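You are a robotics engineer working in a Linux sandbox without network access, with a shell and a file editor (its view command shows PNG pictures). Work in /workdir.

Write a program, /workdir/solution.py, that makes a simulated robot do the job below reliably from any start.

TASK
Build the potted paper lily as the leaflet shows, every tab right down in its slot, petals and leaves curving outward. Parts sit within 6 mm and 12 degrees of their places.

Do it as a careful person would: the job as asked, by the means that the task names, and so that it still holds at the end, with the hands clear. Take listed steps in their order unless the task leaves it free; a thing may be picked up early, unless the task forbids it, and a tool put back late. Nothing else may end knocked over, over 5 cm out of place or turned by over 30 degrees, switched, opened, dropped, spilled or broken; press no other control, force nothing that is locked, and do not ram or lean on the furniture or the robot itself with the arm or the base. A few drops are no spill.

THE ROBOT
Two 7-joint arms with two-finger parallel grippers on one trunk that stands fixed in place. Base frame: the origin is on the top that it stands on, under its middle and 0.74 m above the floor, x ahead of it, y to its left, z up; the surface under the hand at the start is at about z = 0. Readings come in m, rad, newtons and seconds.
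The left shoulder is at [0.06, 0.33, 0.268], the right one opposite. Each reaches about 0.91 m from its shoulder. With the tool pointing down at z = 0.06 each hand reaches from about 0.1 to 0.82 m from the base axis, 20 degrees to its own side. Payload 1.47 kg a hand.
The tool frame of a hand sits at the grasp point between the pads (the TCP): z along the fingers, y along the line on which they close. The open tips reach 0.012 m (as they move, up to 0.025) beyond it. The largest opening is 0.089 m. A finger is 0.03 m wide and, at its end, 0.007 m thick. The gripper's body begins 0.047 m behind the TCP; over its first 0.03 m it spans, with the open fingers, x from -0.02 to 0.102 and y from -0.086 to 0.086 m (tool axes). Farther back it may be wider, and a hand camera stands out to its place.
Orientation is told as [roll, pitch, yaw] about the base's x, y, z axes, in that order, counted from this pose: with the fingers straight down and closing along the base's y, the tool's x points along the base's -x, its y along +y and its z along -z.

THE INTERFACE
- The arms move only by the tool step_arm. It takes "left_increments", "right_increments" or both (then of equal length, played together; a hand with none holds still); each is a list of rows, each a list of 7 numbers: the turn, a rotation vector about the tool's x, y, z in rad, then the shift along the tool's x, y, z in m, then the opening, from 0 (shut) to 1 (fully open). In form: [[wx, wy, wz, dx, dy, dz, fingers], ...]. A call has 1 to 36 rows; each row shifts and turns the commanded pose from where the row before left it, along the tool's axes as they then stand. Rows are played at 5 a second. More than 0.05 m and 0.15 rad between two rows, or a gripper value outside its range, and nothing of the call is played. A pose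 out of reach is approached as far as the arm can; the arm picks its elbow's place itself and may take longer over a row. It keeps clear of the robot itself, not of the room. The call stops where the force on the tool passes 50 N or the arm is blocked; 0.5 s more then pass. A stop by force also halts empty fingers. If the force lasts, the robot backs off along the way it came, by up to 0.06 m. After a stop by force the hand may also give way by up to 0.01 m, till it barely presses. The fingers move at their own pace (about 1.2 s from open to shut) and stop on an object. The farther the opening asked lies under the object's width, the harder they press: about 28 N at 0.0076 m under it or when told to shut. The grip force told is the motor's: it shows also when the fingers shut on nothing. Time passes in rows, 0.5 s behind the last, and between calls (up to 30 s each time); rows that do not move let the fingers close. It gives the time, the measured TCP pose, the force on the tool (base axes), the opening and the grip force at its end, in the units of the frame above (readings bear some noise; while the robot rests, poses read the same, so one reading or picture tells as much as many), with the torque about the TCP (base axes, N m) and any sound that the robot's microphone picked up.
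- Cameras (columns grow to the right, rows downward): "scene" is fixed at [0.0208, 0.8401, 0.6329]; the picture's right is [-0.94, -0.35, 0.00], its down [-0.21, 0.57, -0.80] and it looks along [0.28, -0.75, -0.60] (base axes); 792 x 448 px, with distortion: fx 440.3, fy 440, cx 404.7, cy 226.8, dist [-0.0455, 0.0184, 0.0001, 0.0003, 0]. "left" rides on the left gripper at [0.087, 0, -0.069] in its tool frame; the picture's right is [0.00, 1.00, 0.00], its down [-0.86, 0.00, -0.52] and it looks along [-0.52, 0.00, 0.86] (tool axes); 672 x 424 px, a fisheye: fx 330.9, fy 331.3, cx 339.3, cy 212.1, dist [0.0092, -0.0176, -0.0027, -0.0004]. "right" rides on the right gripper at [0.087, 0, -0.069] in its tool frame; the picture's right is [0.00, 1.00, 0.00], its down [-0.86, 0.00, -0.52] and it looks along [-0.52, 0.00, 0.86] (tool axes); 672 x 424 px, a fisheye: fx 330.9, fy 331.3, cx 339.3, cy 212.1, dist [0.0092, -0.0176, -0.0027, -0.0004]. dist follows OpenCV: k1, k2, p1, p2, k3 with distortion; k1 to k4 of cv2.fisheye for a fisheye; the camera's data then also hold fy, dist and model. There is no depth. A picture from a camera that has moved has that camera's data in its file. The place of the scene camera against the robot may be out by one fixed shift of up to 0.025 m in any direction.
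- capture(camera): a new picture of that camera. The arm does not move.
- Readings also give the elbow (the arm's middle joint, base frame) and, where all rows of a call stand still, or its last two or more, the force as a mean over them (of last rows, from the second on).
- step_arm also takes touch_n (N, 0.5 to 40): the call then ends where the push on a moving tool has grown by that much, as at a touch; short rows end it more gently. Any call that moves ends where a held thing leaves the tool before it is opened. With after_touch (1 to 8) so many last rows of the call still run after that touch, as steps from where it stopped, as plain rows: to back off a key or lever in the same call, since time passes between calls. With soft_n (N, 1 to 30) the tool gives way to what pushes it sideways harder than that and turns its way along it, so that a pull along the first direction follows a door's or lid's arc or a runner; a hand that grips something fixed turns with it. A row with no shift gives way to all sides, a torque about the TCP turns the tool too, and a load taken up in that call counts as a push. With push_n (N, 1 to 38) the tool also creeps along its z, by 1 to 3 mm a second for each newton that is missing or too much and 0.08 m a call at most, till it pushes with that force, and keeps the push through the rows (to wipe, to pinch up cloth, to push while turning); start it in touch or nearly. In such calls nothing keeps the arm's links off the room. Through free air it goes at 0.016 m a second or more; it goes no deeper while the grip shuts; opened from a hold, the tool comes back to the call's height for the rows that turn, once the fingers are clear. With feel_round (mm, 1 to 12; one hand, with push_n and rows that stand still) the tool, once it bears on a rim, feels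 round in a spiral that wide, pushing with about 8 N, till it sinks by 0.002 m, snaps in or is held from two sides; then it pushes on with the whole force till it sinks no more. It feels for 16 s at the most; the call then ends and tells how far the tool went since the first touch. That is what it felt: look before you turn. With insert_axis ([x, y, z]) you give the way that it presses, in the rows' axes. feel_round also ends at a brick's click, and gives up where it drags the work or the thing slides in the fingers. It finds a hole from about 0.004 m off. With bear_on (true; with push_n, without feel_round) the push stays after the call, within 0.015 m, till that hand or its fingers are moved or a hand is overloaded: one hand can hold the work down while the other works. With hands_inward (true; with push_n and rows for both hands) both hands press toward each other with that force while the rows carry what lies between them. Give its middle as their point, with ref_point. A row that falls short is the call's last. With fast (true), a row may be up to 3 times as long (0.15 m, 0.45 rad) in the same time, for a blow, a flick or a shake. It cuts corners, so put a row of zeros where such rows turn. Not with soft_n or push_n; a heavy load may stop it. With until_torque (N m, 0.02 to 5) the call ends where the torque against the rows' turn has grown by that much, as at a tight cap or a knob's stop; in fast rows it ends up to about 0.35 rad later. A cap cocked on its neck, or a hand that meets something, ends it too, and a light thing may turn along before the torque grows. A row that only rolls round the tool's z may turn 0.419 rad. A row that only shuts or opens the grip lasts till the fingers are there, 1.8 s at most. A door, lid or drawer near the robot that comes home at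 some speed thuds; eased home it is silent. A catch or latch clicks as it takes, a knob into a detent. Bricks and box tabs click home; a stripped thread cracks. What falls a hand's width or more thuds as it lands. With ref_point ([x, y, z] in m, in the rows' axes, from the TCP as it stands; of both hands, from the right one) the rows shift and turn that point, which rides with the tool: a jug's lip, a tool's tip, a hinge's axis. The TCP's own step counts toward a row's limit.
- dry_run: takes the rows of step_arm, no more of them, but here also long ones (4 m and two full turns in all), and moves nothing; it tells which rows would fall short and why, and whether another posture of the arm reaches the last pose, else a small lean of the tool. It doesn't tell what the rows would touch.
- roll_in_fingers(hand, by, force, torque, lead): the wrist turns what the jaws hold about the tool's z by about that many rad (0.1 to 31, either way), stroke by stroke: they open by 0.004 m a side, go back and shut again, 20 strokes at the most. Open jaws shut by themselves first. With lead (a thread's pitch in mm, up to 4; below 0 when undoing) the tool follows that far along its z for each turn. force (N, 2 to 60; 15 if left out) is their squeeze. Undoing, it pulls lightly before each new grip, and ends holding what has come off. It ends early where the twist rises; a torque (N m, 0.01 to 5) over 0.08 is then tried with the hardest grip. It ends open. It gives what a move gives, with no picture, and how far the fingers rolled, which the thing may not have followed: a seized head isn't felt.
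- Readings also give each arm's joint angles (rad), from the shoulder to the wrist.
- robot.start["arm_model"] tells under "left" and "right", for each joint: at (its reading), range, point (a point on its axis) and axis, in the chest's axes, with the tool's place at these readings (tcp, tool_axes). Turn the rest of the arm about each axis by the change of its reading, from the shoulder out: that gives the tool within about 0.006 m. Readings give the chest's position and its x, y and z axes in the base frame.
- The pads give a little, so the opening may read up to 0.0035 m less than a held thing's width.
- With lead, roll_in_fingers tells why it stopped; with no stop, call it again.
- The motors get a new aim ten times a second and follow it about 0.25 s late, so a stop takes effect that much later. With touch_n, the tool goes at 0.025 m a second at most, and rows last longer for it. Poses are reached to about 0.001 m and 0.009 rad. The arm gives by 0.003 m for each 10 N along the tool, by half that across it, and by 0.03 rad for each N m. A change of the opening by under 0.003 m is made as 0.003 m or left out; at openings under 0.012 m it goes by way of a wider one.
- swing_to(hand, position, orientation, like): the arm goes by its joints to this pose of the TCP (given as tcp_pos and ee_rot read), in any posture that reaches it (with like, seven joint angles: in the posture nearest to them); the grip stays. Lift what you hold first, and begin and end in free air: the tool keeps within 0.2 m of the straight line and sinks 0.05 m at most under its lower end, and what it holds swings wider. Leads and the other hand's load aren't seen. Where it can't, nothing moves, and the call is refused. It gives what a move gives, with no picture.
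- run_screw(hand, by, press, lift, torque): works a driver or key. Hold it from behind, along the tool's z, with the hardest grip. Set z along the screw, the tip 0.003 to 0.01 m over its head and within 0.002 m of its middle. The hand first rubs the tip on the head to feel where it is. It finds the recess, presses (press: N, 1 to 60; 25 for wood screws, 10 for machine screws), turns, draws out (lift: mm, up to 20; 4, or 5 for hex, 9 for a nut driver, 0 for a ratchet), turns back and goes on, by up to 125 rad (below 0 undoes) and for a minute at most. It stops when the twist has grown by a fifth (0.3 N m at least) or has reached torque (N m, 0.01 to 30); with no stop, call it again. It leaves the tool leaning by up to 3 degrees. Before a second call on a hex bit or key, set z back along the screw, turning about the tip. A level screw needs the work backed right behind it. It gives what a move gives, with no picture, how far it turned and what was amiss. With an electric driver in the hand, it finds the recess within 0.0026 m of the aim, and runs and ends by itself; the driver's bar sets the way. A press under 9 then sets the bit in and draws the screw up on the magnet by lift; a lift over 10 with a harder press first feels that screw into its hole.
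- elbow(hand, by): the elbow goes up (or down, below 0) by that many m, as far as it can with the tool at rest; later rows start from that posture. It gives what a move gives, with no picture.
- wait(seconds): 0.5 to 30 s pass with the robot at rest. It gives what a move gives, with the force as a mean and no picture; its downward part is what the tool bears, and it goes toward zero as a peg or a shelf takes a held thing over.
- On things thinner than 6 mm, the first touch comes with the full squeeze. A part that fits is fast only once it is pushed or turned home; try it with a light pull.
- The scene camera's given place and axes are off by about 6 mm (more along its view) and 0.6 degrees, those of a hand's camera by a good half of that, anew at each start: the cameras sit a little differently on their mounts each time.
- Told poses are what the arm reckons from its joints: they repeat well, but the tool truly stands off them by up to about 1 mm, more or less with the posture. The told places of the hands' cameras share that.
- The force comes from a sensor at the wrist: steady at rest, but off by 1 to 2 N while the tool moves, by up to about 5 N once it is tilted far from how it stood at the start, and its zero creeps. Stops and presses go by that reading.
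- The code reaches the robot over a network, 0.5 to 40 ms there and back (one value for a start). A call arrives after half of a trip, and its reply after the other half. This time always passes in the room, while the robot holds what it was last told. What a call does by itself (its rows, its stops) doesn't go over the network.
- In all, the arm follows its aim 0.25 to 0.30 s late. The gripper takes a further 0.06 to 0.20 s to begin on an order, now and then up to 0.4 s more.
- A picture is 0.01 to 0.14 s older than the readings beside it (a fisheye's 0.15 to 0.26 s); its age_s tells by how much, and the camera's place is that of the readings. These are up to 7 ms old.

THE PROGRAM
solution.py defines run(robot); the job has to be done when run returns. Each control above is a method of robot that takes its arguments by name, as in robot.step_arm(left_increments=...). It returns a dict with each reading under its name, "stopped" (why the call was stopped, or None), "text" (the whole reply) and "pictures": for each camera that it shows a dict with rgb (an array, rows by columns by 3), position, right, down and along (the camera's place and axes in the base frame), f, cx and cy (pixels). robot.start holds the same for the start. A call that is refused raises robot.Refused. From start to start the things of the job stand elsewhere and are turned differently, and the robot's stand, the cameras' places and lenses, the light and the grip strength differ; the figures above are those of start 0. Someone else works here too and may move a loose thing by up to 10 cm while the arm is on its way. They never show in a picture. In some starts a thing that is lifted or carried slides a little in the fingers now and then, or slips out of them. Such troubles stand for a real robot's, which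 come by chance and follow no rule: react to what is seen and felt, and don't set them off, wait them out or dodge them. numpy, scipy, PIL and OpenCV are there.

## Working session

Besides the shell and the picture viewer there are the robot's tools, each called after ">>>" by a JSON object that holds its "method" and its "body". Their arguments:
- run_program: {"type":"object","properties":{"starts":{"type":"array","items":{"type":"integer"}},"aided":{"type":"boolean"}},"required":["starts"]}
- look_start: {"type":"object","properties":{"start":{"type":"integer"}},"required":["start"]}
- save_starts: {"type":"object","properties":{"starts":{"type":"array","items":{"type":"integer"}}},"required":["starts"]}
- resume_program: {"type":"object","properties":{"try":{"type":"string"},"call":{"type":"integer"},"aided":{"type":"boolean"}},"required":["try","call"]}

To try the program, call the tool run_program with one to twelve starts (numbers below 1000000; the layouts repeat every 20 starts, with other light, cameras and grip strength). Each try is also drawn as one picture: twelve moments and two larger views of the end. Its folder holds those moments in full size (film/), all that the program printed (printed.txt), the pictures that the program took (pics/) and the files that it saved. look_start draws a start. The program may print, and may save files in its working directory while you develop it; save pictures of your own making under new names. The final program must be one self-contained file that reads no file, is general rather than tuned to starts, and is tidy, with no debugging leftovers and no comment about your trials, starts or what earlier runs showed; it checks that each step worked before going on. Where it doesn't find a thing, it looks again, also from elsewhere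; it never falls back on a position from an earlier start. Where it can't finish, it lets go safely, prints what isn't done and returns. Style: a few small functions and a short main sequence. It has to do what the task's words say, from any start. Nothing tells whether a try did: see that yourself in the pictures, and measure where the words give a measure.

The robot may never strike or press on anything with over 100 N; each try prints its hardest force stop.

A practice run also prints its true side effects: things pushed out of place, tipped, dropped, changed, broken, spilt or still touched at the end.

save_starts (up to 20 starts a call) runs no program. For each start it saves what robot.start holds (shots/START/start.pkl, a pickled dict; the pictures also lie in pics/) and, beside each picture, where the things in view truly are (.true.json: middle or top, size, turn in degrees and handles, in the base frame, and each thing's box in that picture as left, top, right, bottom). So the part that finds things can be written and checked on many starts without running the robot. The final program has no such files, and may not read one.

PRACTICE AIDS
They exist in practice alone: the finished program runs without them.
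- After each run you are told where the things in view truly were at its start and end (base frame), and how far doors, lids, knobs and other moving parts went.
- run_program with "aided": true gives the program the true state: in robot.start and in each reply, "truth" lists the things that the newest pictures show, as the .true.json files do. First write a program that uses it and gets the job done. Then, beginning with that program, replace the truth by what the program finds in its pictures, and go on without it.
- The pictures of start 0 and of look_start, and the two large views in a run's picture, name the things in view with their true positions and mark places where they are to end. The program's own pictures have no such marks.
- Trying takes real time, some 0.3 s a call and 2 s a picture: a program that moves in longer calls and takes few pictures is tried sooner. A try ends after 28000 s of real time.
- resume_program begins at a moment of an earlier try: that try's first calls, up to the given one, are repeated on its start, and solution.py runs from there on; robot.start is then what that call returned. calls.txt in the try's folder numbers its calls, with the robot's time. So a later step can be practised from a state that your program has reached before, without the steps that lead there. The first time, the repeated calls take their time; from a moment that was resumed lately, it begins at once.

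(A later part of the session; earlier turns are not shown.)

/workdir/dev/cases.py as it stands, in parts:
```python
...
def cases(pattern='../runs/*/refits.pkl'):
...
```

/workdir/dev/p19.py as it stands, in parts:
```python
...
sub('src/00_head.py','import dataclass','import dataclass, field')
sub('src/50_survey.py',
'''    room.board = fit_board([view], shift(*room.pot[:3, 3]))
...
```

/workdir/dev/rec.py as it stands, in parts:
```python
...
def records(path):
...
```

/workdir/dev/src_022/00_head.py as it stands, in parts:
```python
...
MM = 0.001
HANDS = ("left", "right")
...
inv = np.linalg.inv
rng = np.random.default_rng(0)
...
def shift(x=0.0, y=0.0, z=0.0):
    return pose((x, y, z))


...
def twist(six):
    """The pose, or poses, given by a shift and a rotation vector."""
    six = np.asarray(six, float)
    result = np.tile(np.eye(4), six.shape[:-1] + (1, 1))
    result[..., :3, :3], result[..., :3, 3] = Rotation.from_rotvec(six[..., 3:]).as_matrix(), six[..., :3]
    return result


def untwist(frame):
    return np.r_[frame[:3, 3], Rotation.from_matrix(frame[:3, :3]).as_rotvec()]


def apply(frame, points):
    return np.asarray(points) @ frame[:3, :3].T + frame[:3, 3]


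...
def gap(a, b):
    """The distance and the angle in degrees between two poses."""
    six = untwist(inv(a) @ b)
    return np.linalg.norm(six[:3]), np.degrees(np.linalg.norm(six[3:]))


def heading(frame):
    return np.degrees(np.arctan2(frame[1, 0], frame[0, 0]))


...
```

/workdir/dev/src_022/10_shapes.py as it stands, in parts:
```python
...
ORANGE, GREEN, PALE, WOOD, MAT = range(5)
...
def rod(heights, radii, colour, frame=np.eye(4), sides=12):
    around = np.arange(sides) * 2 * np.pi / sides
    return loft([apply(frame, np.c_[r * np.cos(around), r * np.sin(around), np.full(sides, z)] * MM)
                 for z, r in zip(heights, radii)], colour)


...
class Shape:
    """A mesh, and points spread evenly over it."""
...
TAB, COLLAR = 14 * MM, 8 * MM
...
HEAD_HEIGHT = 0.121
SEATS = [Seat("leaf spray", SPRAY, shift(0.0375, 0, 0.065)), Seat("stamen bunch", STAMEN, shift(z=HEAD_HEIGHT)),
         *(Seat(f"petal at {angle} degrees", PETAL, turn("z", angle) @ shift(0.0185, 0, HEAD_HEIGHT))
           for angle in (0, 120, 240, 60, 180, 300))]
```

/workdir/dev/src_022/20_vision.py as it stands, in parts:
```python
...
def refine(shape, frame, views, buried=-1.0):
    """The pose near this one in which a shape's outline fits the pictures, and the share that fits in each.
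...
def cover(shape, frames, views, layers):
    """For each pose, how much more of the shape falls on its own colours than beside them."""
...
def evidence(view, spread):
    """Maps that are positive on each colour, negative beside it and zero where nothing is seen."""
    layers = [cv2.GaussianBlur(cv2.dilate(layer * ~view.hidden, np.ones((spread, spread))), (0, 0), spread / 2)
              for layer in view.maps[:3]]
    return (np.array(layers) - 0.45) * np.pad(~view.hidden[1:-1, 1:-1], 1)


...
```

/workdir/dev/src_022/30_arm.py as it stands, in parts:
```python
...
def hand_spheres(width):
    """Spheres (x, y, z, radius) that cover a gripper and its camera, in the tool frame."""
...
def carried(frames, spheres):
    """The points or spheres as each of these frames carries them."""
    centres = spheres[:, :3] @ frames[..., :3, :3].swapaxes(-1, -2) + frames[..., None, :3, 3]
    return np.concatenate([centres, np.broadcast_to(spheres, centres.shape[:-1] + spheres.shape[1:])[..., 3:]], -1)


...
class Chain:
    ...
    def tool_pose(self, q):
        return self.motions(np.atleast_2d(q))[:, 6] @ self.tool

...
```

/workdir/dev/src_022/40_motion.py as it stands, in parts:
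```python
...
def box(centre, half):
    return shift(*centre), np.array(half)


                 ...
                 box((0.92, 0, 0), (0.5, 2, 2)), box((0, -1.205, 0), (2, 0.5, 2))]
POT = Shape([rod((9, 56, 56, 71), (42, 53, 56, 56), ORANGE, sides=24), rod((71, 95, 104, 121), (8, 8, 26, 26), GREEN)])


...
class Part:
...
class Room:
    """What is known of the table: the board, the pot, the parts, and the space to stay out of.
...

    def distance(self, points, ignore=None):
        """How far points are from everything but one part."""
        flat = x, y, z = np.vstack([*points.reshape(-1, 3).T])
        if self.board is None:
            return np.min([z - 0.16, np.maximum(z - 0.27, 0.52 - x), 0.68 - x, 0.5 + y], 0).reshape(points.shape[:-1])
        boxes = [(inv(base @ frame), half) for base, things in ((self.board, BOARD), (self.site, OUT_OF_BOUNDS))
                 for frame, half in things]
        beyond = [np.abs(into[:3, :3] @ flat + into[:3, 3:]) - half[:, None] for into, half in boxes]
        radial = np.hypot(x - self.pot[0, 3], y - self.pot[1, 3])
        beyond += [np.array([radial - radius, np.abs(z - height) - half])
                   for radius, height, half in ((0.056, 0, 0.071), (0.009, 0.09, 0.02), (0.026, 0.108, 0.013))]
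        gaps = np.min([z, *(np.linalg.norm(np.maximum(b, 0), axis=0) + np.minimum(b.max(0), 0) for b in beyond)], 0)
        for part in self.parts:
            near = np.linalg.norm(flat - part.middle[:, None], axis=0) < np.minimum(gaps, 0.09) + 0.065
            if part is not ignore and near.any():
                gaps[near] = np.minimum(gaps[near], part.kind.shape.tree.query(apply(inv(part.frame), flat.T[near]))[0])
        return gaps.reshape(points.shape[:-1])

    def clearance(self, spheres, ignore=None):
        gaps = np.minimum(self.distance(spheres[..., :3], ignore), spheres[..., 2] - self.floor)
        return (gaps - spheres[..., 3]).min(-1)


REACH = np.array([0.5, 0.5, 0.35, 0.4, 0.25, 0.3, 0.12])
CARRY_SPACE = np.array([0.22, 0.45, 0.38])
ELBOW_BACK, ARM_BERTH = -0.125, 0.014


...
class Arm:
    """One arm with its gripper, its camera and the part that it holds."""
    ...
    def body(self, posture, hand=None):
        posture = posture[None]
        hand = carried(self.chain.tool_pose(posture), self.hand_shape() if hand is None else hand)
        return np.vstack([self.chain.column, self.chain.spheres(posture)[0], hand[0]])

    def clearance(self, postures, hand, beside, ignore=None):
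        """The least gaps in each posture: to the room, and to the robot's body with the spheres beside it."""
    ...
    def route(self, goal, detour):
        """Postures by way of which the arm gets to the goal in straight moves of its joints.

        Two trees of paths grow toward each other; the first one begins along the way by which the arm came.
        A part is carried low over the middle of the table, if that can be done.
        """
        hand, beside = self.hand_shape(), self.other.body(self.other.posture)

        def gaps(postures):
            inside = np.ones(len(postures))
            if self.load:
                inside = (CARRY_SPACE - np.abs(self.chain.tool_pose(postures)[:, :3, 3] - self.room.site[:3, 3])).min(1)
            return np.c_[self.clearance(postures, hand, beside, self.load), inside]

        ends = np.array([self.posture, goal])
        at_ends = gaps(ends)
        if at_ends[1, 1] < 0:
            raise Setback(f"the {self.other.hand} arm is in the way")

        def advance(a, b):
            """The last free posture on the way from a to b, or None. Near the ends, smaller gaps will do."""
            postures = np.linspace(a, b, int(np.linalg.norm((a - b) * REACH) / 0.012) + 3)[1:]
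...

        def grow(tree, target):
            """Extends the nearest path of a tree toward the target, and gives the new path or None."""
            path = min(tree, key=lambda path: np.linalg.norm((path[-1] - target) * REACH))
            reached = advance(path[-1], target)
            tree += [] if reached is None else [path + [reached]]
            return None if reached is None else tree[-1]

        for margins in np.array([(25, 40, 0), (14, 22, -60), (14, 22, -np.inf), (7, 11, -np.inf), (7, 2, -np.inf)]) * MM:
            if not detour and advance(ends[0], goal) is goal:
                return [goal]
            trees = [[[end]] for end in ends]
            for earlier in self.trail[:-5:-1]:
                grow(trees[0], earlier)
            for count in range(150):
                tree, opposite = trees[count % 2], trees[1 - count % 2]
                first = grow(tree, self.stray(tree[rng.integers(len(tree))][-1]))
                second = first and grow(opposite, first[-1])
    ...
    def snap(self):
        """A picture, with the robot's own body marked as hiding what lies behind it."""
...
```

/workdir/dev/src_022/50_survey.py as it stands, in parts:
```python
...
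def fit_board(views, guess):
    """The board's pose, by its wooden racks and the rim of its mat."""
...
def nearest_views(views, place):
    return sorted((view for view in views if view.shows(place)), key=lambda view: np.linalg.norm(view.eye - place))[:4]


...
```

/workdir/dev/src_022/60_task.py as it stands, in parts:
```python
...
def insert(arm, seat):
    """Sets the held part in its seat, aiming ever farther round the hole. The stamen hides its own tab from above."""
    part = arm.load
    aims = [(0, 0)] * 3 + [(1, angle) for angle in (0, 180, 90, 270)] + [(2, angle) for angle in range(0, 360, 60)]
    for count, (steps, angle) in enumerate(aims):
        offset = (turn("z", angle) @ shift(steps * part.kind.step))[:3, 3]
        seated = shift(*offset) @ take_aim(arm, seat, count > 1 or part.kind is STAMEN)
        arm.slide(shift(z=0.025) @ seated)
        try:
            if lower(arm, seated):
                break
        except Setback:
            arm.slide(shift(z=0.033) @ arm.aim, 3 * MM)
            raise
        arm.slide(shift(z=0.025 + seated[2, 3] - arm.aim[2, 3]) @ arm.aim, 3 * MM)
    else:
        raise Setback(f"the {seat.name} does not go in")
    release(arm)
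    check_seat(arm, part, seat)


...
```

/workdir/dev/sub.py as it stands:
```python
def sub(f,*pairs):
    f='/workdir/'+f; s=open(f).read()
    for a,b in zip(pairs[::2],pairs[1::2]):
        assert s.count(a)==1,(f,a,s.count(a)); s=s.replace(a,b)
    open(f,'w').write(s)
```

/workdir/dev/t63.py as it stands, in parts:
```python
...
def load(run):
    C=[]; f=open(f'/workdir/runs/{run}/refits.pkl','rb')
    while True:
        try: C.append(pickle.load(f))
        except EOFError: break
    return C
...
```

```bash
cd /workdir; grep -n "hand_shape(" src/*.py dev/debug.py dev/fake.py | head -30; cat dev/debug.py; cat dev/state.py dev/rec.py; cat dev/sub.py dev/build.sh
```

```text
src/40_motion.py:118:    def hand_shape(self, width=None, kind=None, hold=None):
src/40_motion.py:128:        hand = carried(self.chain.tool_pose(posture), self.hand_shape() if hand is None else hand)
src/40_motion.py:156:        hand = self.hand_shape() if hand is None else np.array(hand)
src/40_motion.py:206:        hand, beside = self.hand_shape(), self.other.body(self.other.posture)
src/40_motion.py:327:        gaps = self.clearance(postures, self.hand_shape(), self.other.body(self.other.posture)).min(1)
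src/60_task.py:120:    part, room, hand, count = arm.load, arm.room, arm.hand_shape(), 600
dev/fake.py:58:        hand,beside=s.hand_shape(),s.other.body(s.other.posture); Q=np.linspace(s.posture,goal,12)
# ---- dev only: records every call so that a run can be replayed offline
import pickle, time, traceback, sys
np.set_printoptions(precision=3, suppress=True, linewidth=200)
LOG = open('log.txt', 'w'); CASES = open('refits.pkl', 'wb')
def log(*a):
    print(*a, file=LOG); LOG.flush()
class Recorder:
    def __init__(s, robot):
        s.robot, s.start, s.Refused, s.file, s.n, s.truth = robot, robot.start, robot.Refused, open('rec.pkl', 'wb'), 0, []
        s.save(robot.start)
    def save(s, x):
        if isinstance(x, dict) and x.get('pictures'):
            x = dict(x); x['pictures'] = {k: dict(p, rgb=cv2.imencode('.png', p['rgb'])[1]) for k, p in x['pictures'].items()}
        pickle.dump(x, s.file); s.file.flush()
    def __getattr__(s, name):
        def f(**kw):
            s.n += 1
            try: r = getattr(s.robot, name)(**kw)
            except s.Refused as e:
                s.save((name, kw)); s.save(str(e)); log(s.n, name, 'REFUSED', kw.get('hand'), np.round(kw.get('like', 0), 2)); raise
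            for line in r.get('text', '').split('\n'):
                if 'leant' in line or 'other arm' in line: log('!! SETBACK CONTACT', line); print('CONTACT', s.n, line[:120])
            s.save((name, kw)); s.save(r); s.truth = r.get('truth', s.truth)
            h = kw.get('hand') or ('left' if 'left_increments' in kw else 'right' if 'right_increments' in kw else None)
            if h and h + '_tcp_pos' in r:
                q = np.array(r[h + '_joint angles'])
                log(s.n, r['clock'], name[:5], h[0], np.array(r[h + '_tcp_pos']) * 1000, 'q', q.round(2), 'F', r.get(h + '_mean force', r[h + '_wrist_force']), 'w', r[h + '_width'], r[h + '_grasp_force'],
                    ('dq %.3f' % np.abs(q - kw['like']).max()) if 'like' in kw else '', r['stopped'] or '', r.get('sound') or '')
            elif name == 'capture': log(s.n, 'capture', kw['camera'])
            return r
        return f
def _tile(view, shape, frame, size=300):
    p = view.outline(shape, frame)[1]
    if len(p) < 2: return np.zeros((size, size, 3), np.uint8)
    m = (p.min(0) + p.max(0)) / 2; z = size / ((p.max(0) - p.min(0)).max() + 40); A = np.array([[z, 0, size / 2 - z * m[0]], [0, z, size / 2 - z * m[1]]])
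    im = cv2.warpAffine((255 * (view.image[:, :, ::-1] / 255.) ** .7).astype(np.uint8), A, (size, size), flags=cv2.INTER_CUBIC)
    for u in p[::2] * z + A[:, 2]: cv2.circle(im, tuple(np.round(u).astype(int)), 1, (255, 255, 0), -1)
    return im
REC = [None]; TILES = []
_refit, _run, _best_fit, _spot_hole, _vi, _sits, _choose, _survey, _lower, _grasp, _lay = refit, run, best_fit, spot_hole, View.__init__, sits, choose, survey, lower, grasp, lay_down
LAST = []
def _view_init(s, p, m):
    _vi(s, p, m); s.raw = (dict({k: v for k, v in p.items() if k != 'rgb'}, png=cv2.imencode('.png', p['rgb'])[1]), m)
View.__init__ = _view_init
def best_fit(trials, least):
    def wrap(t):
        def g():
            r = t(); LAST.append(r[1].round(2)); return r
        return g
    return _best_fit([wrap(t) for t in trials], least)
def refit(room, part, views, *a, **k):
    before = part.frame; LAST.clear(); ok = 'FAIL'; who = sys._getframe(1).f_code.co_name
    try:
        _refit(room, part, views, *a, **k); ok = ''
    finally:
        pickle.dump(dict(kind=part.kind.name, prior=before, views=[(*v.raw, np.packbits(v.hidden)) for v in views], truth=REC[0].truth, n=REC[0].n, pot=room.pot, who=who), CASES); CASES.flush()
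        d = untwist(inv(before) @ part.frame)
        log('   refit', len(TILES), who, part.kind.name, *LAST, 'truth', truth_error(part), 'moved', (d[:3] * 1000).round(1), np.degrees(d[3:]).round(1), ok)
        for v in views:
            t = _tile(v, part.kind.shape, part.frame, 200); cv2.putText(t, f'{len(TILES)} c{REC[0].n} {ok}', (4, 16), 0, .5, (255, 255, 255), 2); TILES.append(t)
        T = TILES + [0 * t] * (-len(TILES) % 9)
        cv2.imwrite('tiles.png', np.vstack([np.hstack(T[i:i + 9]) for i in range(0, len(T), 9)]))
def truth_error(part):
    v = part.kind.shape.vertices; c = apply(part.frame, (v.min(0) + v.max(0)) / 2 if part.kind is not STAMEN else (0, 0, .0355))
    T = [t for t in REC[0].truth if part.kind.name in t['name']]
    if not T: return None
    t = min(T, key=lambda t: np.linalg.norm(t['centre'] - c))
    return np.r_[(c - t['centre']) * 1000, np.degrees(np.arccos(part.frame[2, 2])) - t['tilt']].round(1)
def spot_hole(view, frame, is_round, reach):
    r = _spot_hole(view, frame, is_round, reach)
    if reach > 2.6 * MM: log('   hole', None if r is None else apply(inv(frame), r)[:2] * 1000)
    return r
def sits(room, part, seat):
    d = untwist(inv(room.pot @ seat.frame) @ part.frame); r = _sits(room, part, seat)
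    log('   seat', seat.name, (d[:3] * 1000).round(1), np.degrees(d[3:]).round(1), r); return r
def choose(arms, room, seat):
    r = part, setter, picker, grips = _choose(arms, room, seat)
    log('chosen', seat.name, part.middle, 'set', setter.hand, 'pick', picker.hand, 'final' if grips is part.kind.final else 'passing' if grips is part.kind.passing else 'others'); return r
def survey(arms, room, *a):
    _survey(arms, room, *a); log('surveyed', len(room.parts), *(p.kind.name[:2] + str((p.middle * 1000).round().astype(int)) for p in room.parts if not p.seat))
def lower(arm, seated):
    r = _lower(arm, seated); log('   lowered', r, ((arm.tool[:3, 3] - seated[:3, 3]) * 1000).round(1)); return r
def grasp(arm, part, *a, **k):
    _grasp(arm, part, *a, **k); log('   grasped', arm.hand, part.kind.name, 'at', (apply(arm.grip.frame, (0, 0, .022)) * 1000).round(), 'w', arm.width)
_cal, _fb = calibrate, follow_board
def calibrate(arm, views, pot):
    r = _cal(arm, views, pot); t = [t['centre'] for t in REC[0].truth if 'pot' in t['name']]
    log('calibrated', arm.hand, (untwist(arm.mount)[:3] * 1000).round(1), 'pot err', t and ((r[:2, 3] - t[0][:2]) * 1000).round(1), len(views)); return r
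def follow_board(room, views):
    b = room.board; log('   board', np.round(gap(fit_board(views, b), b), 4)); _fb(room, views)
    if room.board is not b: log('!! SETBACK board moved')
def lay_down(arm):
    p = arm.load; _lay(arm); log('   laid', p.kind.name, p.middle)
_init = Setback.__init__
def _logged(s, *a):
    _init(s, *a)
    if 'was refused' not in a[0]: log('!! SETBACK', *a)
Setback.__init__ = _logged
def run(robot):
    REC[0] = Recorder(robot); t = time.time()
    _run(REC[0]); print('real', round(time.time() - t), 'calls', REC[0].n)
from t38 import *
from cases import cases
def state(run,upto,layout):
    f=open(f'/workdir/runs/{run}/rec.pkl','rb'); st=pickle.load(f); rd=dict(st); hist=[]
    for n in range(upto):
        c=pickle.load(f); r=pickle.load(f)
        if isinstance(r,dict): rd.update(r); hist.append((c,r))
    pot,board,parts,rests,mounts=pickle.load(open(glob.glob(f'/workdir/runs/01[01]_start{layout}')[0]+'/room.pkl','rb'))
    rb=Rb(); rb.start=st; room=Room(); room.pot,room.board,room.site=pot,board,board
    arms=l,rr=[Arm(rb,rd,room,h) for h in HANDS]; l.other,rr.other=rr,l
    for a in arms: a.rest=find_rest(a)
    room.floor=0
    return arms,room,hist
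from lib import *
def records(path):
    f=open(path+'/rec.pkl','rb'); out=[]
    while True:
        try: out.append(pickle.load(f))
        except EOFError: break
    for x in out:
        if isinstance(x,dict):
            for p in (x.get('pictures') or {}).values(): p['rgb']=cv2.imdecode(p['rgb'],1)
    return out[0], list(zip(out[1::2],out[2::2]))
def sub(f,*pairs):
    f='/workdir/'+f; s=open(f).read()
    for a,b in zip(pairs[::2],pairs[1::2]):
        assert s.count(a)==1,(f,a,s.count(a)); s=s.replace(a,b)
    open(f,'w').write(s)
#!/bin/bash
# build.sh            -> clean solution.py
# build.sh a.py b.py  -> solution.py with dev files appended
cd /workdir
python3 - "$@" <<'P'
import sys,glob
parts=[open(f).read().strip('\n') for f in sorted(glob.glob('src/*.py'))+sys.argv[1:]]
open('solution.py','w').write('\n\n\n'.join(parts)+'\n')
P
python3 -m py_compile solution.py && wc -l solution.py
```

```bash
cd /workdir; cat dev/fake.py dev/all.sh dev/t61.py dev/t62.py dev/t38.py; ls runs | tail -15; ls runs/022_start703 | head -20
```

```text
"""Kinematic stand-in for the robot with perfect sight: checks that every layout can be planned."""
import warnings; warnings.simplefilter('ignore')
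import sys,glob,pickle,time,traceback; sys.path.insert(0,'/workdir/dev')
for f in sorted(glob.glob('/workdir/src/*.py')): exec(compile(open(f).read(),f,'exec'))
np.set_printoptions(precision=2,suppress=True,linewidth=170)
VERB='-v' in sys.argv
def log(*a):
    if VERB and 'lower' not in a[0]: print(*a)
K={k.name:k for k in (PETAL,SPRAY,STAMEN)}
class Fake:
    class Refused(Exception): pass
    def __init__(s,start): s.start=start; s.swings=0; s.low=1; s.travel=0; s.carry=[]
    def reply(s,a,q,T,w):
        return {a.hand+'_joint angles':q,a.hand+'_tcp_pos':T[:3,3],a.hand+'_ee_rot':Rotation.from_matrix((T@inv(DOWN))[:3,:3]).as_euler('xyz'),a.hand+'_width':w,a.hand+'_mean force':np.zeros(3),'stopped':None}
    def swing_to(s,hand,position,orientation,like):
        a=s.arms[hand]; s.swings+=1; s.travel+=np.linalg.norm((like-a.posture)*REACH)
        if a.load: s.carry.append(a.chain.tool_pose(np.linspace(a.posture,like,int(np.linalg.norm((like-a.posture)*REACH)/.02)+2))[:,:3,3]-pot[:3,3])
        if VERB: print('  swing',hand,np.array(position),np.array(like))
        return s.reply(a,np.array(like),pose(position,Rotation.from_euler('xyz',orientation).as_matrix())@DOWN,a.width)
    def step_arm(s,**kw):
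        hand='left' if 'left_increments' in kw else 'right'; a=s.arms[hand]; q=a.posture; T=a.tool
        for row in kw[hand+'_increments']:
            assert np.linalg.norm(row[:3])<.15 and np.linalg.norm(row[3:6])<.05 and 0<=row[6]<=1,row
            T=T@twist(np.r_[row[3:6],row[:3]])
        assert len(kw[hand+'_increments'])<=36
        q,ok=a.chain.solve(T[None],q[None],0,10); q=q[0]
        if not ok[0] or (np.minimum(q-a.chain.low,a.chain.high-q)<.05).any(): print('   slide trouble',q)
        w=row[6]*.089
        if w<1e-4 or abs(w-.017)<1e-4: w=a.width if a.load else s.held
        elif abs(w-.03)<1e-4: w=.034
        elif abs(w-.063)<1e-4: w=.07
        return s.reply(a,q,T,w)
def refit(room,part,views,*a,**k):
    F.kind=part.kind
    if a: return
    part.frame=part.frame@twist(rng.normal(0,1,6)*np.repeat([.5*MM,.015],3))
def close_in(*a,_f=close_in):
    g=_f(*a); F.held=g.held; return g
def lay_down(arm,_f=lay_down):
    p=arm.load; _f(arm)
    if p.kind is not SPRAY:
        up=unit([-.17,.96*np.sign(p.frame[2,1]),.22]) if p.kind is PETAL else unit(np.r_[p.frame[2,:2],.1]); m=p.middle; was=p.frame[2,:3]
        R=Rotation.align_vectors([[0,0,1]],[p.frame[:3,:3]@up])[0].as_matrix()@p.frame[:3,:3]; loc=apply(inv(board),m); on=abs(loc[0]-.045)<.15 and abs(loc[1])<.37
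        p.frame=pose([m[0],m[1],(.0135 if p.kind is PETAL else .011)+.008*on],R)@shift(*-p.kind.shape.middle); print('   laid',m,was)
def spot_hole(v,f,*a): return f[:3,3]
def lower(arm,seated): arm.slide(seated); return True
def survey(arms,room,views=()):
    if not room.parts: room.parts=[Part(K[n],f) for n,f in parts]
    room.floor=0
def get_bearings(arms,room):
    F.arms={a.hand:a for a in arms}; room.pot,room.board=pot,board; room.site=board; room.floor=0
    for a in arms: r=a.rest=find_rest(a); F_.update(a=a); a.readings.update(F.reply(a,r,a.chain.tool_pose(r)[0],.089)); a.aim=a.tool
F_={}
_route=Arm.route
def route(s,goal,detour):
    try: return _route(s,goal,detour)
    except Setback:
        hand,beside=s.hand_shape(),s.other.body(s.other.posture); Q=np.linspace(s.posture,goal,12)
        print('   no route',s.hand,s.posture,goal,(s.clearance(Q,hand,beside,s.load)[[0,-1]]*1000).ravel(), s.tool[:3,3],s.chain.tool_pose(goal)[0,:3,3]); raise
Arm.route=route
def free_hands(arms,_f=free_hands):
    F.fails=getattr(F,'fails',0)+1
    if F.fails>4 and '-k' not in sys.argv: raise KeyboardInterrupt
    _f(arms)

Arm.snap=lambda s:None
_pg=plan_grip
def plan_grip(arm,part,grips,beside=None,whim=0.):
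    r=_pg(arm,part,grips,beside,whim)
    if VERB and sys._getframe(1).f_code.co_name in ('close_in','<genexpr>'):
        G=[arm.room.clearance(carried(part.frame@g.frame@np.array([shift(z=z) for z in (-.055,-.04,-.025,-.0125,0)]),hand_spheres(g.wide)),part).min() for g in grips]
        print('    WHY grip',arm.hand,len(grips),'best gap',np.round(max(G+[-1])*1000,1),r and (round(r.cost,1),round(G[r.index]*1000,1),r.posture))
    return r
_ps=plan_seat
def plan_seat(arm,seat,hold,width):
    r=_ps(arm,seat,hold,width)
    if VERB and (sys._getframe(1).f_code.co_name=='take_aim' or (seat is SEATS[2] and arm.hand=='left')): print('    WHY seat',arm.hand,seat.name,r and (round(r.cost,1),r.posture,arm.clearance(r.posture[None],hand_spheres(width),arm.other.body(arm.other.rest))*1000))
    return r
_ch=choose
def choose(a,r,s):
    x=_ch(a,r,s); log('chosen',s.name,x[0].middle,x[1].hand,x[2].hand); return x
for k in [int(x) for x in sys.argv[1:] if x[0]!='-'] or range(20):
    d=glob.glob(f'/workdir/runs/01[01]_start{k}')[0]; pot,board,parts,rests,mounts=pickle.load(open(d+'/room.pkl','rb'))
    if k==3: parts.append(('stamen bunch',shift(.457,.19,.02)@turn('z',101)@turn('y',84)@shift(*-STAMEN.shape.middle)))
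    F=Fake(pickle.load(open(d+'/rec.pkl','rb'))); t=time.time(); print('== start',k); 
    try: run(F)
    except KeyboardInterrupt: print('   ABORT')
    P=np.vstack(F.carry); print('   carry',len(P),P.min(0),P.max(0),'out %.2f'%(np.abs(P)>(.25,.5,.42)).any(1).mean())
    print('   swings',F.swings,'travel %.1f'%F.travel,'time %.0f'%(time.time()-t),flush=True)
#!/bin/bash
# dev/all.sh [starts]: the fake robot on two CPUs
cd /workdir; export OMP_NUM_THREADS=1
rm -f /tmp/fake_*.txt
for k in ${@:-$(seq 0 19)}; do echo $k; done | xargs -P2 -I{} sh -c 'timeout 400 python3 dev/fake.py {} > /tmp/fake_{}.txt 2>&1'
for k in ${@:-$(seq 0 19)}; do grep -v "is built" /tmp/fake_$k.txt | cut -c1-200 | head -14 | tr '\n' '|'; echo; done
from t38 import *
K={k.name:k for k in (PETAL,SPRAY,STAMEN)}
R=np.random.default_rng(int(sys.argv[1])); rests={'petal':[], 'stamen bunch':[]}
for k in range(20):
    arms,room,rd,parts=setup(k)
    for n,f in parts:
        z=apply(f,K[n].shape.cloud)[:,2]
        if n in rests and f[2,2]<.5 and z.min()<.0035 and z.max()<.07 or n=='stamen bunch' and abs(f[2,2])<.3: rests[n].append(f)
print({n:len(v) for n,v in rests.items()})
t=time.time(); out=[]
while time.time()-t<480:
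    k=R.integers(20); arms,room,rd,parts=setup(k); room.floor=0
    for a in arms: a.rest=find_rest(a)
    n='petal' if R.random()<.8 else 'stamen bunch'; kind=K[n]
    room.parts=[Part(s.kind,room.pot@s.frame,s) for s in SEATS[:R.integers(2,8) if n=='petal' else 1]]
    for _ in range(5):
        f=rests[n][R.integers(len(rests[n]))]; f=turn('z',R.uniform(0,360))@f; m=apply(f,kind.shape.middle); xy=room.pot[:2,3]+R.uniform((-.25,-.5),(.22,.5))
        f=shift(*(xy-m[:2]),-apply(f,kind.shape.cloud)[:,2].min())@f
        if room.distance(apply(f,kind.shape.cloud)).min()<-.0005: f=shift(z=.008)@f
        c=apply(f,kind.shape.cloud)
        if room.distance(c).min()<-.0005 or min(sphere_gap(np.c_[c,0*c[:,0]],np.vstack([POLE,arms[0].chain.column,arms[1].chain.column])),1)<0: continue
        p=Part(kind,f); room.parts.append(p); w=fetchings(arms,p); room.parts.pop(); best=min(x[0] for x in w.values()); out.append(best>=NO_WAY)
        if best>=NO_WAY: print(k,n,'at',p.middle,'rel',p.middle[:2]-room.pot[:2,3],'tilt',round(np.degrees(np.arccos(f[2,2]))),flush=True)
print(len(out),np.mean(out))
from t23 import recs,sys,np
s,R=recs('../runs/'+sys.argv[1]); last=None; rd=dict(s)
for i,((name,kw),r) in enumerate(R):
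    if isinstance(r,str): continue
    rd.update(r)
    if name!='capture': continue
    for t in r.get('truth',[]):
        if 'pot' in t['name']:
            c=(tuple(t['centre'][:2]),t['yaw'])
            if c!=last: print(i+1,rd['clock'],c); last=c
import warnings; warnings.simplefilter('ignore')
from lib import *
class Rb: pass
def setup(k):
    d=glob.glob(f'/workdir/runs/01[01]_start{k}')[0]; pot,board,parts,rests,mounts=pickle.load(open(d+'/room.pkl','rb'))
    rb=Rb(); rb.start=pickle.load(open(d+'/rec.pkl','rb')); rd=dict(rb.start); room=Room(); room.pot,room.board,room.site=pot,board,board
    arms=l,rr=[Arm(rb,rd,room,h) for h in HANDS]; l.other,rr.other=rr,l
    return arms,room,rd,parts
if __name__=='__main__':
  for k in range(20):
    arms,room,rd,parts=setup(k); out=[]
    for a in arms:
        r=find_rest(a); out+=[a.hand[0], 'NONE' if r is a.rest else '', (a.chain.tool_pose(r)[0,:3,3]*1000).round(), r.round(1)]
    print(k,room.pot[:2,3],round(heading(room.site),1),*out)
021_start535
021_start557
021_start579
022_start601
022_start624
022_start655
022_start678
022_start686
022_start703
022_start732
022_start742
022_start767
022_start789
022_start810
022_start836
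calls.txt
film
film.png
log.txt
pics
printed.txt
rec.pkl
refits.pkl
solution.py
tiles.png
```

```bash
cd /workdir/dev; cat > /tmp/e1.py <<'E'
import sys; sys.path.insert(0,'/workdir/dev')
from sub import sub
sub('src/40_motion.py',
'''CARRY_SPACE = np.array([0.22, 0.45, 0.38])
ELBOW_BACK, ARM_BERTH = -0.125, 0.014
''','''CARRY_SPACE = box((-0.04, 0, 0), (0.17, 0.45, 0.38))
ELBOW_BACK, ARM_BERTH = -0.125, 0.014
MARGINS = np.array([(25, 40, 20, 0), (25, 40, 20, -100), (25, 40, 20, -np.inf), (14, 22, 8, -np.inf),
                    (7, 11, -np.inf, -np.inf), (7, 2, -np.inf, -np.inf)]) * MM
''',
'''    def hand_shape(self, width=None, kind=None, hold=None):
        """Spheres over the hand and over a part in it, in the tool frame; by default as they are now."""
        if width is None:
            width = max(self.opening, self.width)
            kind, hold = self.load and self.load.kind, self.hold
        cloud = apply(hold, kind.shape.cloud[::5]) if kind else np.zeros((0, 3))
        return np.vstack([hand_spheres(width), np.c_[cloud, np.full(len(cloud), MM)]])
''','''    def load_shape(self, sway=0.0):
        """Spheres in the tool frame over the held part, which may have swayed by so many radians."""
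        cloud = apply(self.hold, self.load.kind.shape.cloud[::5]) if self.load else np.zeros((0, 3))
        return np.c_[cloud, MM + sway * np.linalg.norm(cloud, axis=1)]

    def hand_shape(self):
        return np.vstack([self.load_shape(), hand_spheres(max(self.opening, self.width))])
''',
'''        A part is carried low over the middle of the table, if that can be done.
        """
        hand, beside = self.hand_shape(), self.other.body(self.other.posture)

        def gaps(postures):
            inside = np.ones(len(postures))
            if self.load:
                inside = (CARRY_SPACE - np.abs(self.chain.tool_pose(postures)[:, :3, 3] - self.room.site[:3, 3])).min(1)
            return np.c_[self.clearance(postures, hand, beside, self.load), inside]
''','''        The margins shrink until a way is found. A part is carried low over the middle of the table, if that can be
        done, so that it stays in reach should it slip.
        """
        hand, beside = self.hand_shape(), self.other.body(self.other.posture)

        def gaps(postures):
            """The gaps of the arm to the room and the body, of a swaying part to the room, and to the carry space's rim."""
            tools, loaded = self.chain.tool_pose(postures), np.ones((len(postures), 2))
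            if self.load:
                local = apply(inv(self.room.site @ CARRY_SPACE[0]), tools[:, :3, 3])
                loaded = np.c_[self.room.clearance(carried(tools, self.load_shape(0.25)), self.load),
                               (CARRY_SPACE[1] - np.abs(local)).min(1)]
            return np.c_[self.clearance(postures, hand, beside, self.load), loaded]
''',
'''        for margins in np.array([(25, 40, 0), (14, 22, -60), (14, 22, -np.inf), (7, 11, -np.inf), (7, 2, -np.inf)]) * MM:
''','''        for margins in MARGINS:
''')
E
python3 /tmp/e1.py; cd /workdir; cat dev/lib.py dev/cases.py | head -60; grep -n "hole\|surveyed\|SETBACK\|capture" runs/022_start703/log.txt | sed -n '60,130p' | cut -c1-160
```

```text
import sys,glob,pickle,os,json,time; sys.path.insert(0,'/workdir/dev')
for f in sorted(glob.glob('/workdir/src/*.py')): exec(compile(open(f).read(),f,'exec'))
np.set_printoptions(precision=3,suppress=True,linewidth=170)
def sheet(T,cols,out):
    T=list(T)
    while len(T)%cols: T.append(0*T[0])
    cv2.imwrite(out,np.vstack([np.hstack(T[i:i+cols]) for i in range(0,len(T),cols)]))
def tile(view,shape,frame,size=320,gam=.7,marks=()):
    p=view.outline(shape,frame)[1]
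    if len(p)<2: return np.zeros((size,size,3),np.uint8)
    q=np.vstack([p]+[np.atleast_2d(m) for m in marks])
    m=(q.min(0)+q.max(0))/2; z=size/((q.max(0)-q.min(0)).max()+20); A=np.array([[z,0,size/2-z*m[0]],[0,z,size/2-z*m[1]]])
    im=cv2.warpAffine((255*(view.image[:,:,::-1]/255.)**gam).astype(np.uint8),A,(size,size),flags=cv2.INTER_CUBIC)
    for u in p*z+A[:,2]: cv2.circle(im,tuple(np.round(u).astype(int)),1,(255,255,0),-1)
    for m in marks:
        for u in np.atleast_2d(m)*z+A[:,2]: cv2.circle(im,tuple(np.round(u).astype(int)),1,(255,0,255),-1)
    return im
CAL0=np.load('/workdir/dev/cal0.npy')
def old(f):
    d=pickle.load(open('/workdir/runs/'+f+'.pkl','rb')); h,p=list(d['pictures'].items())[0]
    v=View(p,twist(CAL0[:6] if h=='left' else CAL0[6:12])); v.d=d; return v
def fit_model(make,x,sig,items,poses,reaches,hold=None,free_shift=2.5):
    x0=x.copy(); P0=np.array(poses); dp=np.zeros((len(poses),6)); sh=np.zeros((len(items),2)); bias=np.zeros(1)
    for reach in reaches:
        S=make(x); obs=[]; tree=None
        for n,(v,k) in enumerate(items):
            pts,spots,nrm,col=v.outline(S,P0[k]@twist(dp[k])); d,ok=v.edges(spots+sh[n],nrm,col,reach+.5)
            dist,idx=cKDTree(S.vertices).query(pts,2); w=dist[:,::-1]/dist.sum(1,keepdims=True); rest=pts-(S.vertices[idx]*w[...,None]).sum(1)
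            obs.append((idx[ok],w[ok],rest[ok],nrm[ok],(spots+sh[n]+nrm*d[:,None])[ok]))
        def res(y):
            V=make(y[:len(x)],True); D=y[len(x):len(x)+dp.size].reshape(-1,6); H=y[len(x)+dp.size:-1].reshape(-1,2); out=[]
            for n,((v,k),(idx,w,rest,nrm,q)) in enumerate(zip(items,obs)):
                out.append(((v.project(apply(P0[k]@twist(D[k]),(V[idx]*w[...,None]).sum(1)+rest))+H[n]-q)*nrm).sum(1)+0*y[-1])
            return np.concatenate(out+[y[-1:]*100,np.tile((y[:len(x)]-x0)/sig*.3,3),np.tile(H.ravel()/free_shift*1,8),np.tile((D*(hold if hold is not None else 1e-3)).ravel(),30)])
        s=least_squares(res,np.r_[x,dp.ravel(),sh.ravel(),bias],x_scale='jac',loss="soft_l1",f_scale=max(.5,reach/4),max_nfev=12)
        x=s.x[:len(x)]; dp=s.x[len(x):len(x)+dp.size].reshape(-1,6); sh=s.x[len(x)+dp.size:-1].reshape(-1,2); bias=s.x[-1:]
    n=sum(len(o[0]) for o in obs); print('points',n,'median',np.median(np.abs(s.fun[:n])),'bias',bias,'shifts',sh.ravel().round(1))
    return x,[P0[k]@twist(dp[k]) for k in range(len(P0))],sh
def maker(f):
    def make(x,quick=False): return np.vstack([m[0] for m in f(x)]) if quick else Shape(f(x))
    return make
from lib import *
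K={k.name:k for k in (PETAL,SPRAY,STAMEN)}
def cases(pattern='../runs/*/refits.pkl'):
    for fn in sorted(glob.glob(pattern)):
        f=open(fn,'rb')
        while True:
            try: c=pickle.load(f)
            except EOFError: break
            V=[]
            for p,m,h in c['views']:
                v=View(dict(p,rgb=cv2.imdecode(p['png'],1)),m); v.hidden=np.unpackbits(h)[:v.hidden.size].reshape(v.hidden.shape)>0; V.append(v)
            c['views']=V; c['kind']=K[c['kind']]; c['id']=fn.split('/')[-2].replace('_start','s')+'#%d'%c['n']
            yield c
def err(c,frame):
    k=c['kind']; v=k.shape.vertices; p=apply(frame,(v.min(0)+v.max(0))/2 if k is not STAMEN else (0,0,.0355))
    T=[t for t in c['truth'] if k.name in t['name']]
    if not T: return np.full(4,np.nan)
    t=min(T,key=lambda t:np.linalg.norm(t['centre']-p))
    return np.r_[(p-t['centre'])*1000,np.degrees(np.arccos(frame[2,2]))-t['tilt']]
406:403 capture right
420:416 capture right
422:   hole [-0.1  0. ]
442:436 capture right
444:   hole [-0.2 -0.3]
463:455 capture right
465:458 capture left
468:   hole [-0.2 -0.1]
491:482 capture right
494:486 capture right
502:492 capture left
504:495 capture left
515:505 capture left
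517:   hole [-0.4  0.3]
534:522 capture left
536:   hole [-0.4  0.3]
559:545 capture left
563:550 capture left
572:557 capture left
574:560 capture left
594:579 capture right
596:582 capture right
599:!! SETBACK the right hand cannot get at the petal
609:594 capture right
611:597 capture right
626:611 capture right
628:   hole None
650:633 capture right
653:636 capture right
655:   hole None
669:650 capture right
672:654 capture left
676:   hole None
693:673 capture right
696:677 capture left
700:   hole None
717:696 capture right
720:700 capture left
724:   hole None
737:!! SETBACK the right hand cannot set the petal at 300 degrees as it holds it
751:727 capture left
753:730 capture left
758:736 capture right
762:741 capture right
764:surveyed 8 pe[ 457 -128   19]
768:745 capture right
770:748 capture right
784:761 capture left
786:764 capture left
800:777 capture left
802:   hole None
825:800 capture left
828:803 capture left
830:   hole None
849:822 capture left
851:825 capture right
854:!! SETBACK the left hand cannot set the petal at 300 degrees as it holds it
867:839 capture left
869:842 capture left
874:848 capture right
876:851 capture right
878:surveyed 8 pe[338 -38  67]
885:858 capture left
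887:861 capture left
889:!! SETBACK the petal is not where it should be
895:868 capture left
897:871 capture left
902:877 capture right
904:880 capture right
906:surveyed 8 pe[309 -61  21]
908:!! SETBACK the right hand cannot get at the petal
```

```bash
cd /workdir/dev; cat > /tmp/e2.py <<'E'
import sys; sys.path.insert(0,'/workdir/dev')
from sub import sub
sub('src/40_motion.py',
'''POT = Shape([rod((9, 56, 56, 71), (42, 53, 56, 56), ORANGE, sides=24), rod((71, 95, 104, 121), (8, 8, 26, 26), GREEN)])
''','''HEAD = rod((71, 95, 104, 121), (8, 8, 26, 26), GREEN)
POT = Shape([rod((9, 56, 56, 71), (42, 53, 56, 56), ORANGE, sides=24), HEAD])
''')
sub('src/50_survey.py',
'''def follow_board(room, views):
    """If the board has been moved, takes the pot and the parts in it to have gone along."""
    board = fit_board(views, room.board)
    if np.greater(gap(board, room.board), (0.01, 2)).any():
        moved = board @ inv(room.board)
        room.board, room.pot = board, moved @ room.pot
        for part in room.parts:
            part.frame = moved @ part.frame if part.seat else part.frame
''','''def follow_board(room, views):
    """If the board has been moved, takes the pot to have gone along."""
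    board = fit_board(views, room.board)
    if np.greater(gap(board, room.board), (0.01, 2)).any():
        room.move_pot(board @ inv(room.board) @ room.pot)
        room.board = board


def follow_pot(room, views):
    """If the flower's outline fits the pictures better elsewhere, takes the pot to have been moved there."""
    seated = [(inv(room.pot) @ part.frame, part.kind.shape) for part in room.parts if part.seat]
    flower = Shape([HEAD] + [(apply(frame, shape.vertices), shape.faces, shape.colours) for frame, shape in seated])
    views, pot = nearest_views(views, room.pot[:3, 3] + (0, 0, HEAD_HEIGHT)), room.pot
    for size, spread in ((0.04, 15), (0.015, 9), (0.005, 5), (0.002, 3)):
        frames = pot @ twist(rng.normal(0, size, (3000, 6)) * (1, 1, 0, 0, 0, 6 * bool(seated)))
        pot = frames[cover(flower, frames @ shift(*flower.middle), views, [evidence(view, spread) for view in views]).argmax()]
    pot, shares = refine(flower, pot, views)
    return flower, pot, shares
''')
sub('src/40_motion.py',
'''    def distance(self, points, ignore=None):
''','''    def move_pot(self, pot):
        for part in self.parts:
            part.frame = pot @ inv(self.pot) @ part.frame if part.seat else part.frame
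        self.pot = pot

    def distance(self, points, ignore=None):
''')
E
python3 /tmp/e2.py
cat > t70.py <<'E'
from cases import *
from rec import records
import warnings; warnings.simplefilter('ignore')
def replay(run):
    """views by call number, pot, seated frames by call"""
    s,R=records('../runs/'+run); mounts={}; seated=[]; pot=None
    for c in cases('../runs/'+run+'/refits.pkl'):
        pot=c['pot']
        if c['who']=='check_seat':
            f,sh=refine(c['kind'].shape,c['prior'],c['views'],COLLAR)
            seat=min((x for x in SEATS if x.kind is c['kind']),key=lambda x:np.linalg.norm((pot@x.frame)[:3,3]-f[:3,3]))
            seated=[x for x in seated if x[1].seat is not seat]+[(c['n'],Part(c['kind'],f,seat))]
    f=open('../runs/'+run+'/refits.pkl','rb'); M=[]
    while True:
        try: c=pickle.load(f)
        except EOFError: break
        M+=[(p['position'],m) for p,m,h in c['views']]
    rd=dict(s); rb=type('R',(),{})(); rb.start=s; room=Room(); arms={h:Arm(rb,rd,room,h) for h in HANDS}
    arms['left'].other,arms['right'].other=arms['right'],arms['left']
    for (name,kw),r in R:
        if name=='capture':
            for pos,m in M:
                if np.allclose(pos,r['pictures'][kw['camera']]['position']): mounts[kw['camera']]=m
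    V={}
    for i,((name,kw),r) in enumerate(R):
        if isinstance(r,str): continue
        rd.update(r)
        if name=='capture':
            a=arms[kw['camera']]; a.mount=mounts[a.hand]; a.call=lambda *x,**k: r
            V[i+1]=(a.snap(),[t for t in r.get('truth',[]) if 'pot' in t['name']])
    return V,pot,seated
if __name__=='__main__':
    V,pot,seated=replay('022_start703')
    t0=[t for n,(v,t) in V.items() if t][0][0]; print(t0, heading(pot))
    for ns in ([727,730,736,741],[839,842,848,851],[868,871,877,880],[650,654],[673,677],[696,700],[822,825],[455,458],[482,486],[492,495],[557,560]):
        room=Room(); room.pot=pot; room.parts=[Part(p.kind,p.frame,p.seat) for n,p in seated if n<ns[0]]
        views=[V[n][0] for n in ns]; t=time.time()
        flower,new,sh=follow_pot(room,views); T=[V[n][1] for n in ns if V[n][1]][0][0]
        d=untwist(inv(pot)@new); f2,sh2=refine(flower,pot,nearest_views(views,pot[:3,3]+(0,0,.12)))
        print(ns,len(room.parts),'err',((new[:2,3]-T['centre'][:2])*1000).round(1),'z %.1f'%(d[2]*1000),'rot',np.degrees(d[3:]).round(1),'true',T['yaw']-t0['yaw'],sh,'old',sh2,np.round(gap(f2,pot),3),'t %.1f'%(time.time()-t))
E
OMP_NUM_THREADS=1 python3 t70.py
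```

```text
{'name': 'lily pot', 'centre': [0.315, 0.175, 0.065], 'size': [0.112, 0.112, 0.112], 'yaw': -90.0, 'tilt': 0, 'foot_top_z': [0.009, 0.121]} -90.08834061140003
[727, 730, 736, 741] 7 err [ 0.8 -0.2] z -0.3 rot [ 0.7  0.6 10. ] true 10.0 [0.678 0.4  ] old [0.648 0.369] [ 0.007 10.113] t 0.9
[839, 842, 848, 851] 7 err [ 0.9 -0.4] z -0.3 rot [0.6 0.1 9.5] true 10.0 [0.699 0.624] old [0.717 0.618] [0.008 9.539] t 0.8
[868, 871, 877, 880] 7 err [ 0.9 -0.5] z -1.0 rot [ 0.5 -0.   9.5] true 10.0 [0.683 0.659] old [0.719 0.664] [0.008 9.516] t 0.8
[650, 654] 7 err [ 2.4 -1.1] z -2.0 rot [ 0.9 -0.8  9.6] true 10.0 [0.276 0.58 ] old [0.398 0.32 ] [0.012 6.238] t 0.8
[673, 677] 7 err [ 2.5 -0.2] z -0.9 rot [ 0.8 -0.1  9.3] true 10.0 [0.5   0.523] old [0.319 0.443] [0.01  6.504] t 1.1
[696, 700] 7 err [ 1.8 -0.9] z -1.0 rot [0.5 0.  9.3] true 10.0 [0.5   0.605] old [0.481 0.362] [0.009 7.679] t 1.1
[822, 825] 7 err [ 0.8 -1.4] z 0.2 rot [ 0.5 -0.2  9.5] true 10.0 [0.529 0.679] old [0.256 0.575] [0.007 8.909] t 0.9
[455, 458] 5 err [-1.1  1. ] z -0.7 rot [-0.4  0.4 -0.3] true 0.0 [0.841 0.556] old [0.851 0.562] [0.002 0.604] t 0.8
[482, 486] 5 err [-0.8 -0. ] z 0.7 rot [-0.3  0.1 -0.2] true 0.0 [0.698 0.66 ] old [0.726 0.687] [0.001 0.358] t 1.0
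[492, 495] 6 err [-38.4  88.4] z 0.0 rot [ 0.   0.  -7.6] true 0.0 [] old [] [0. 0.] t 0.1
[557, 560] 7 err [ 31.6 -42. ] z 0.0 rot [ 0.   0.  -8.7] true 0.0 [] old [] [0. 0.] t 0.1
```

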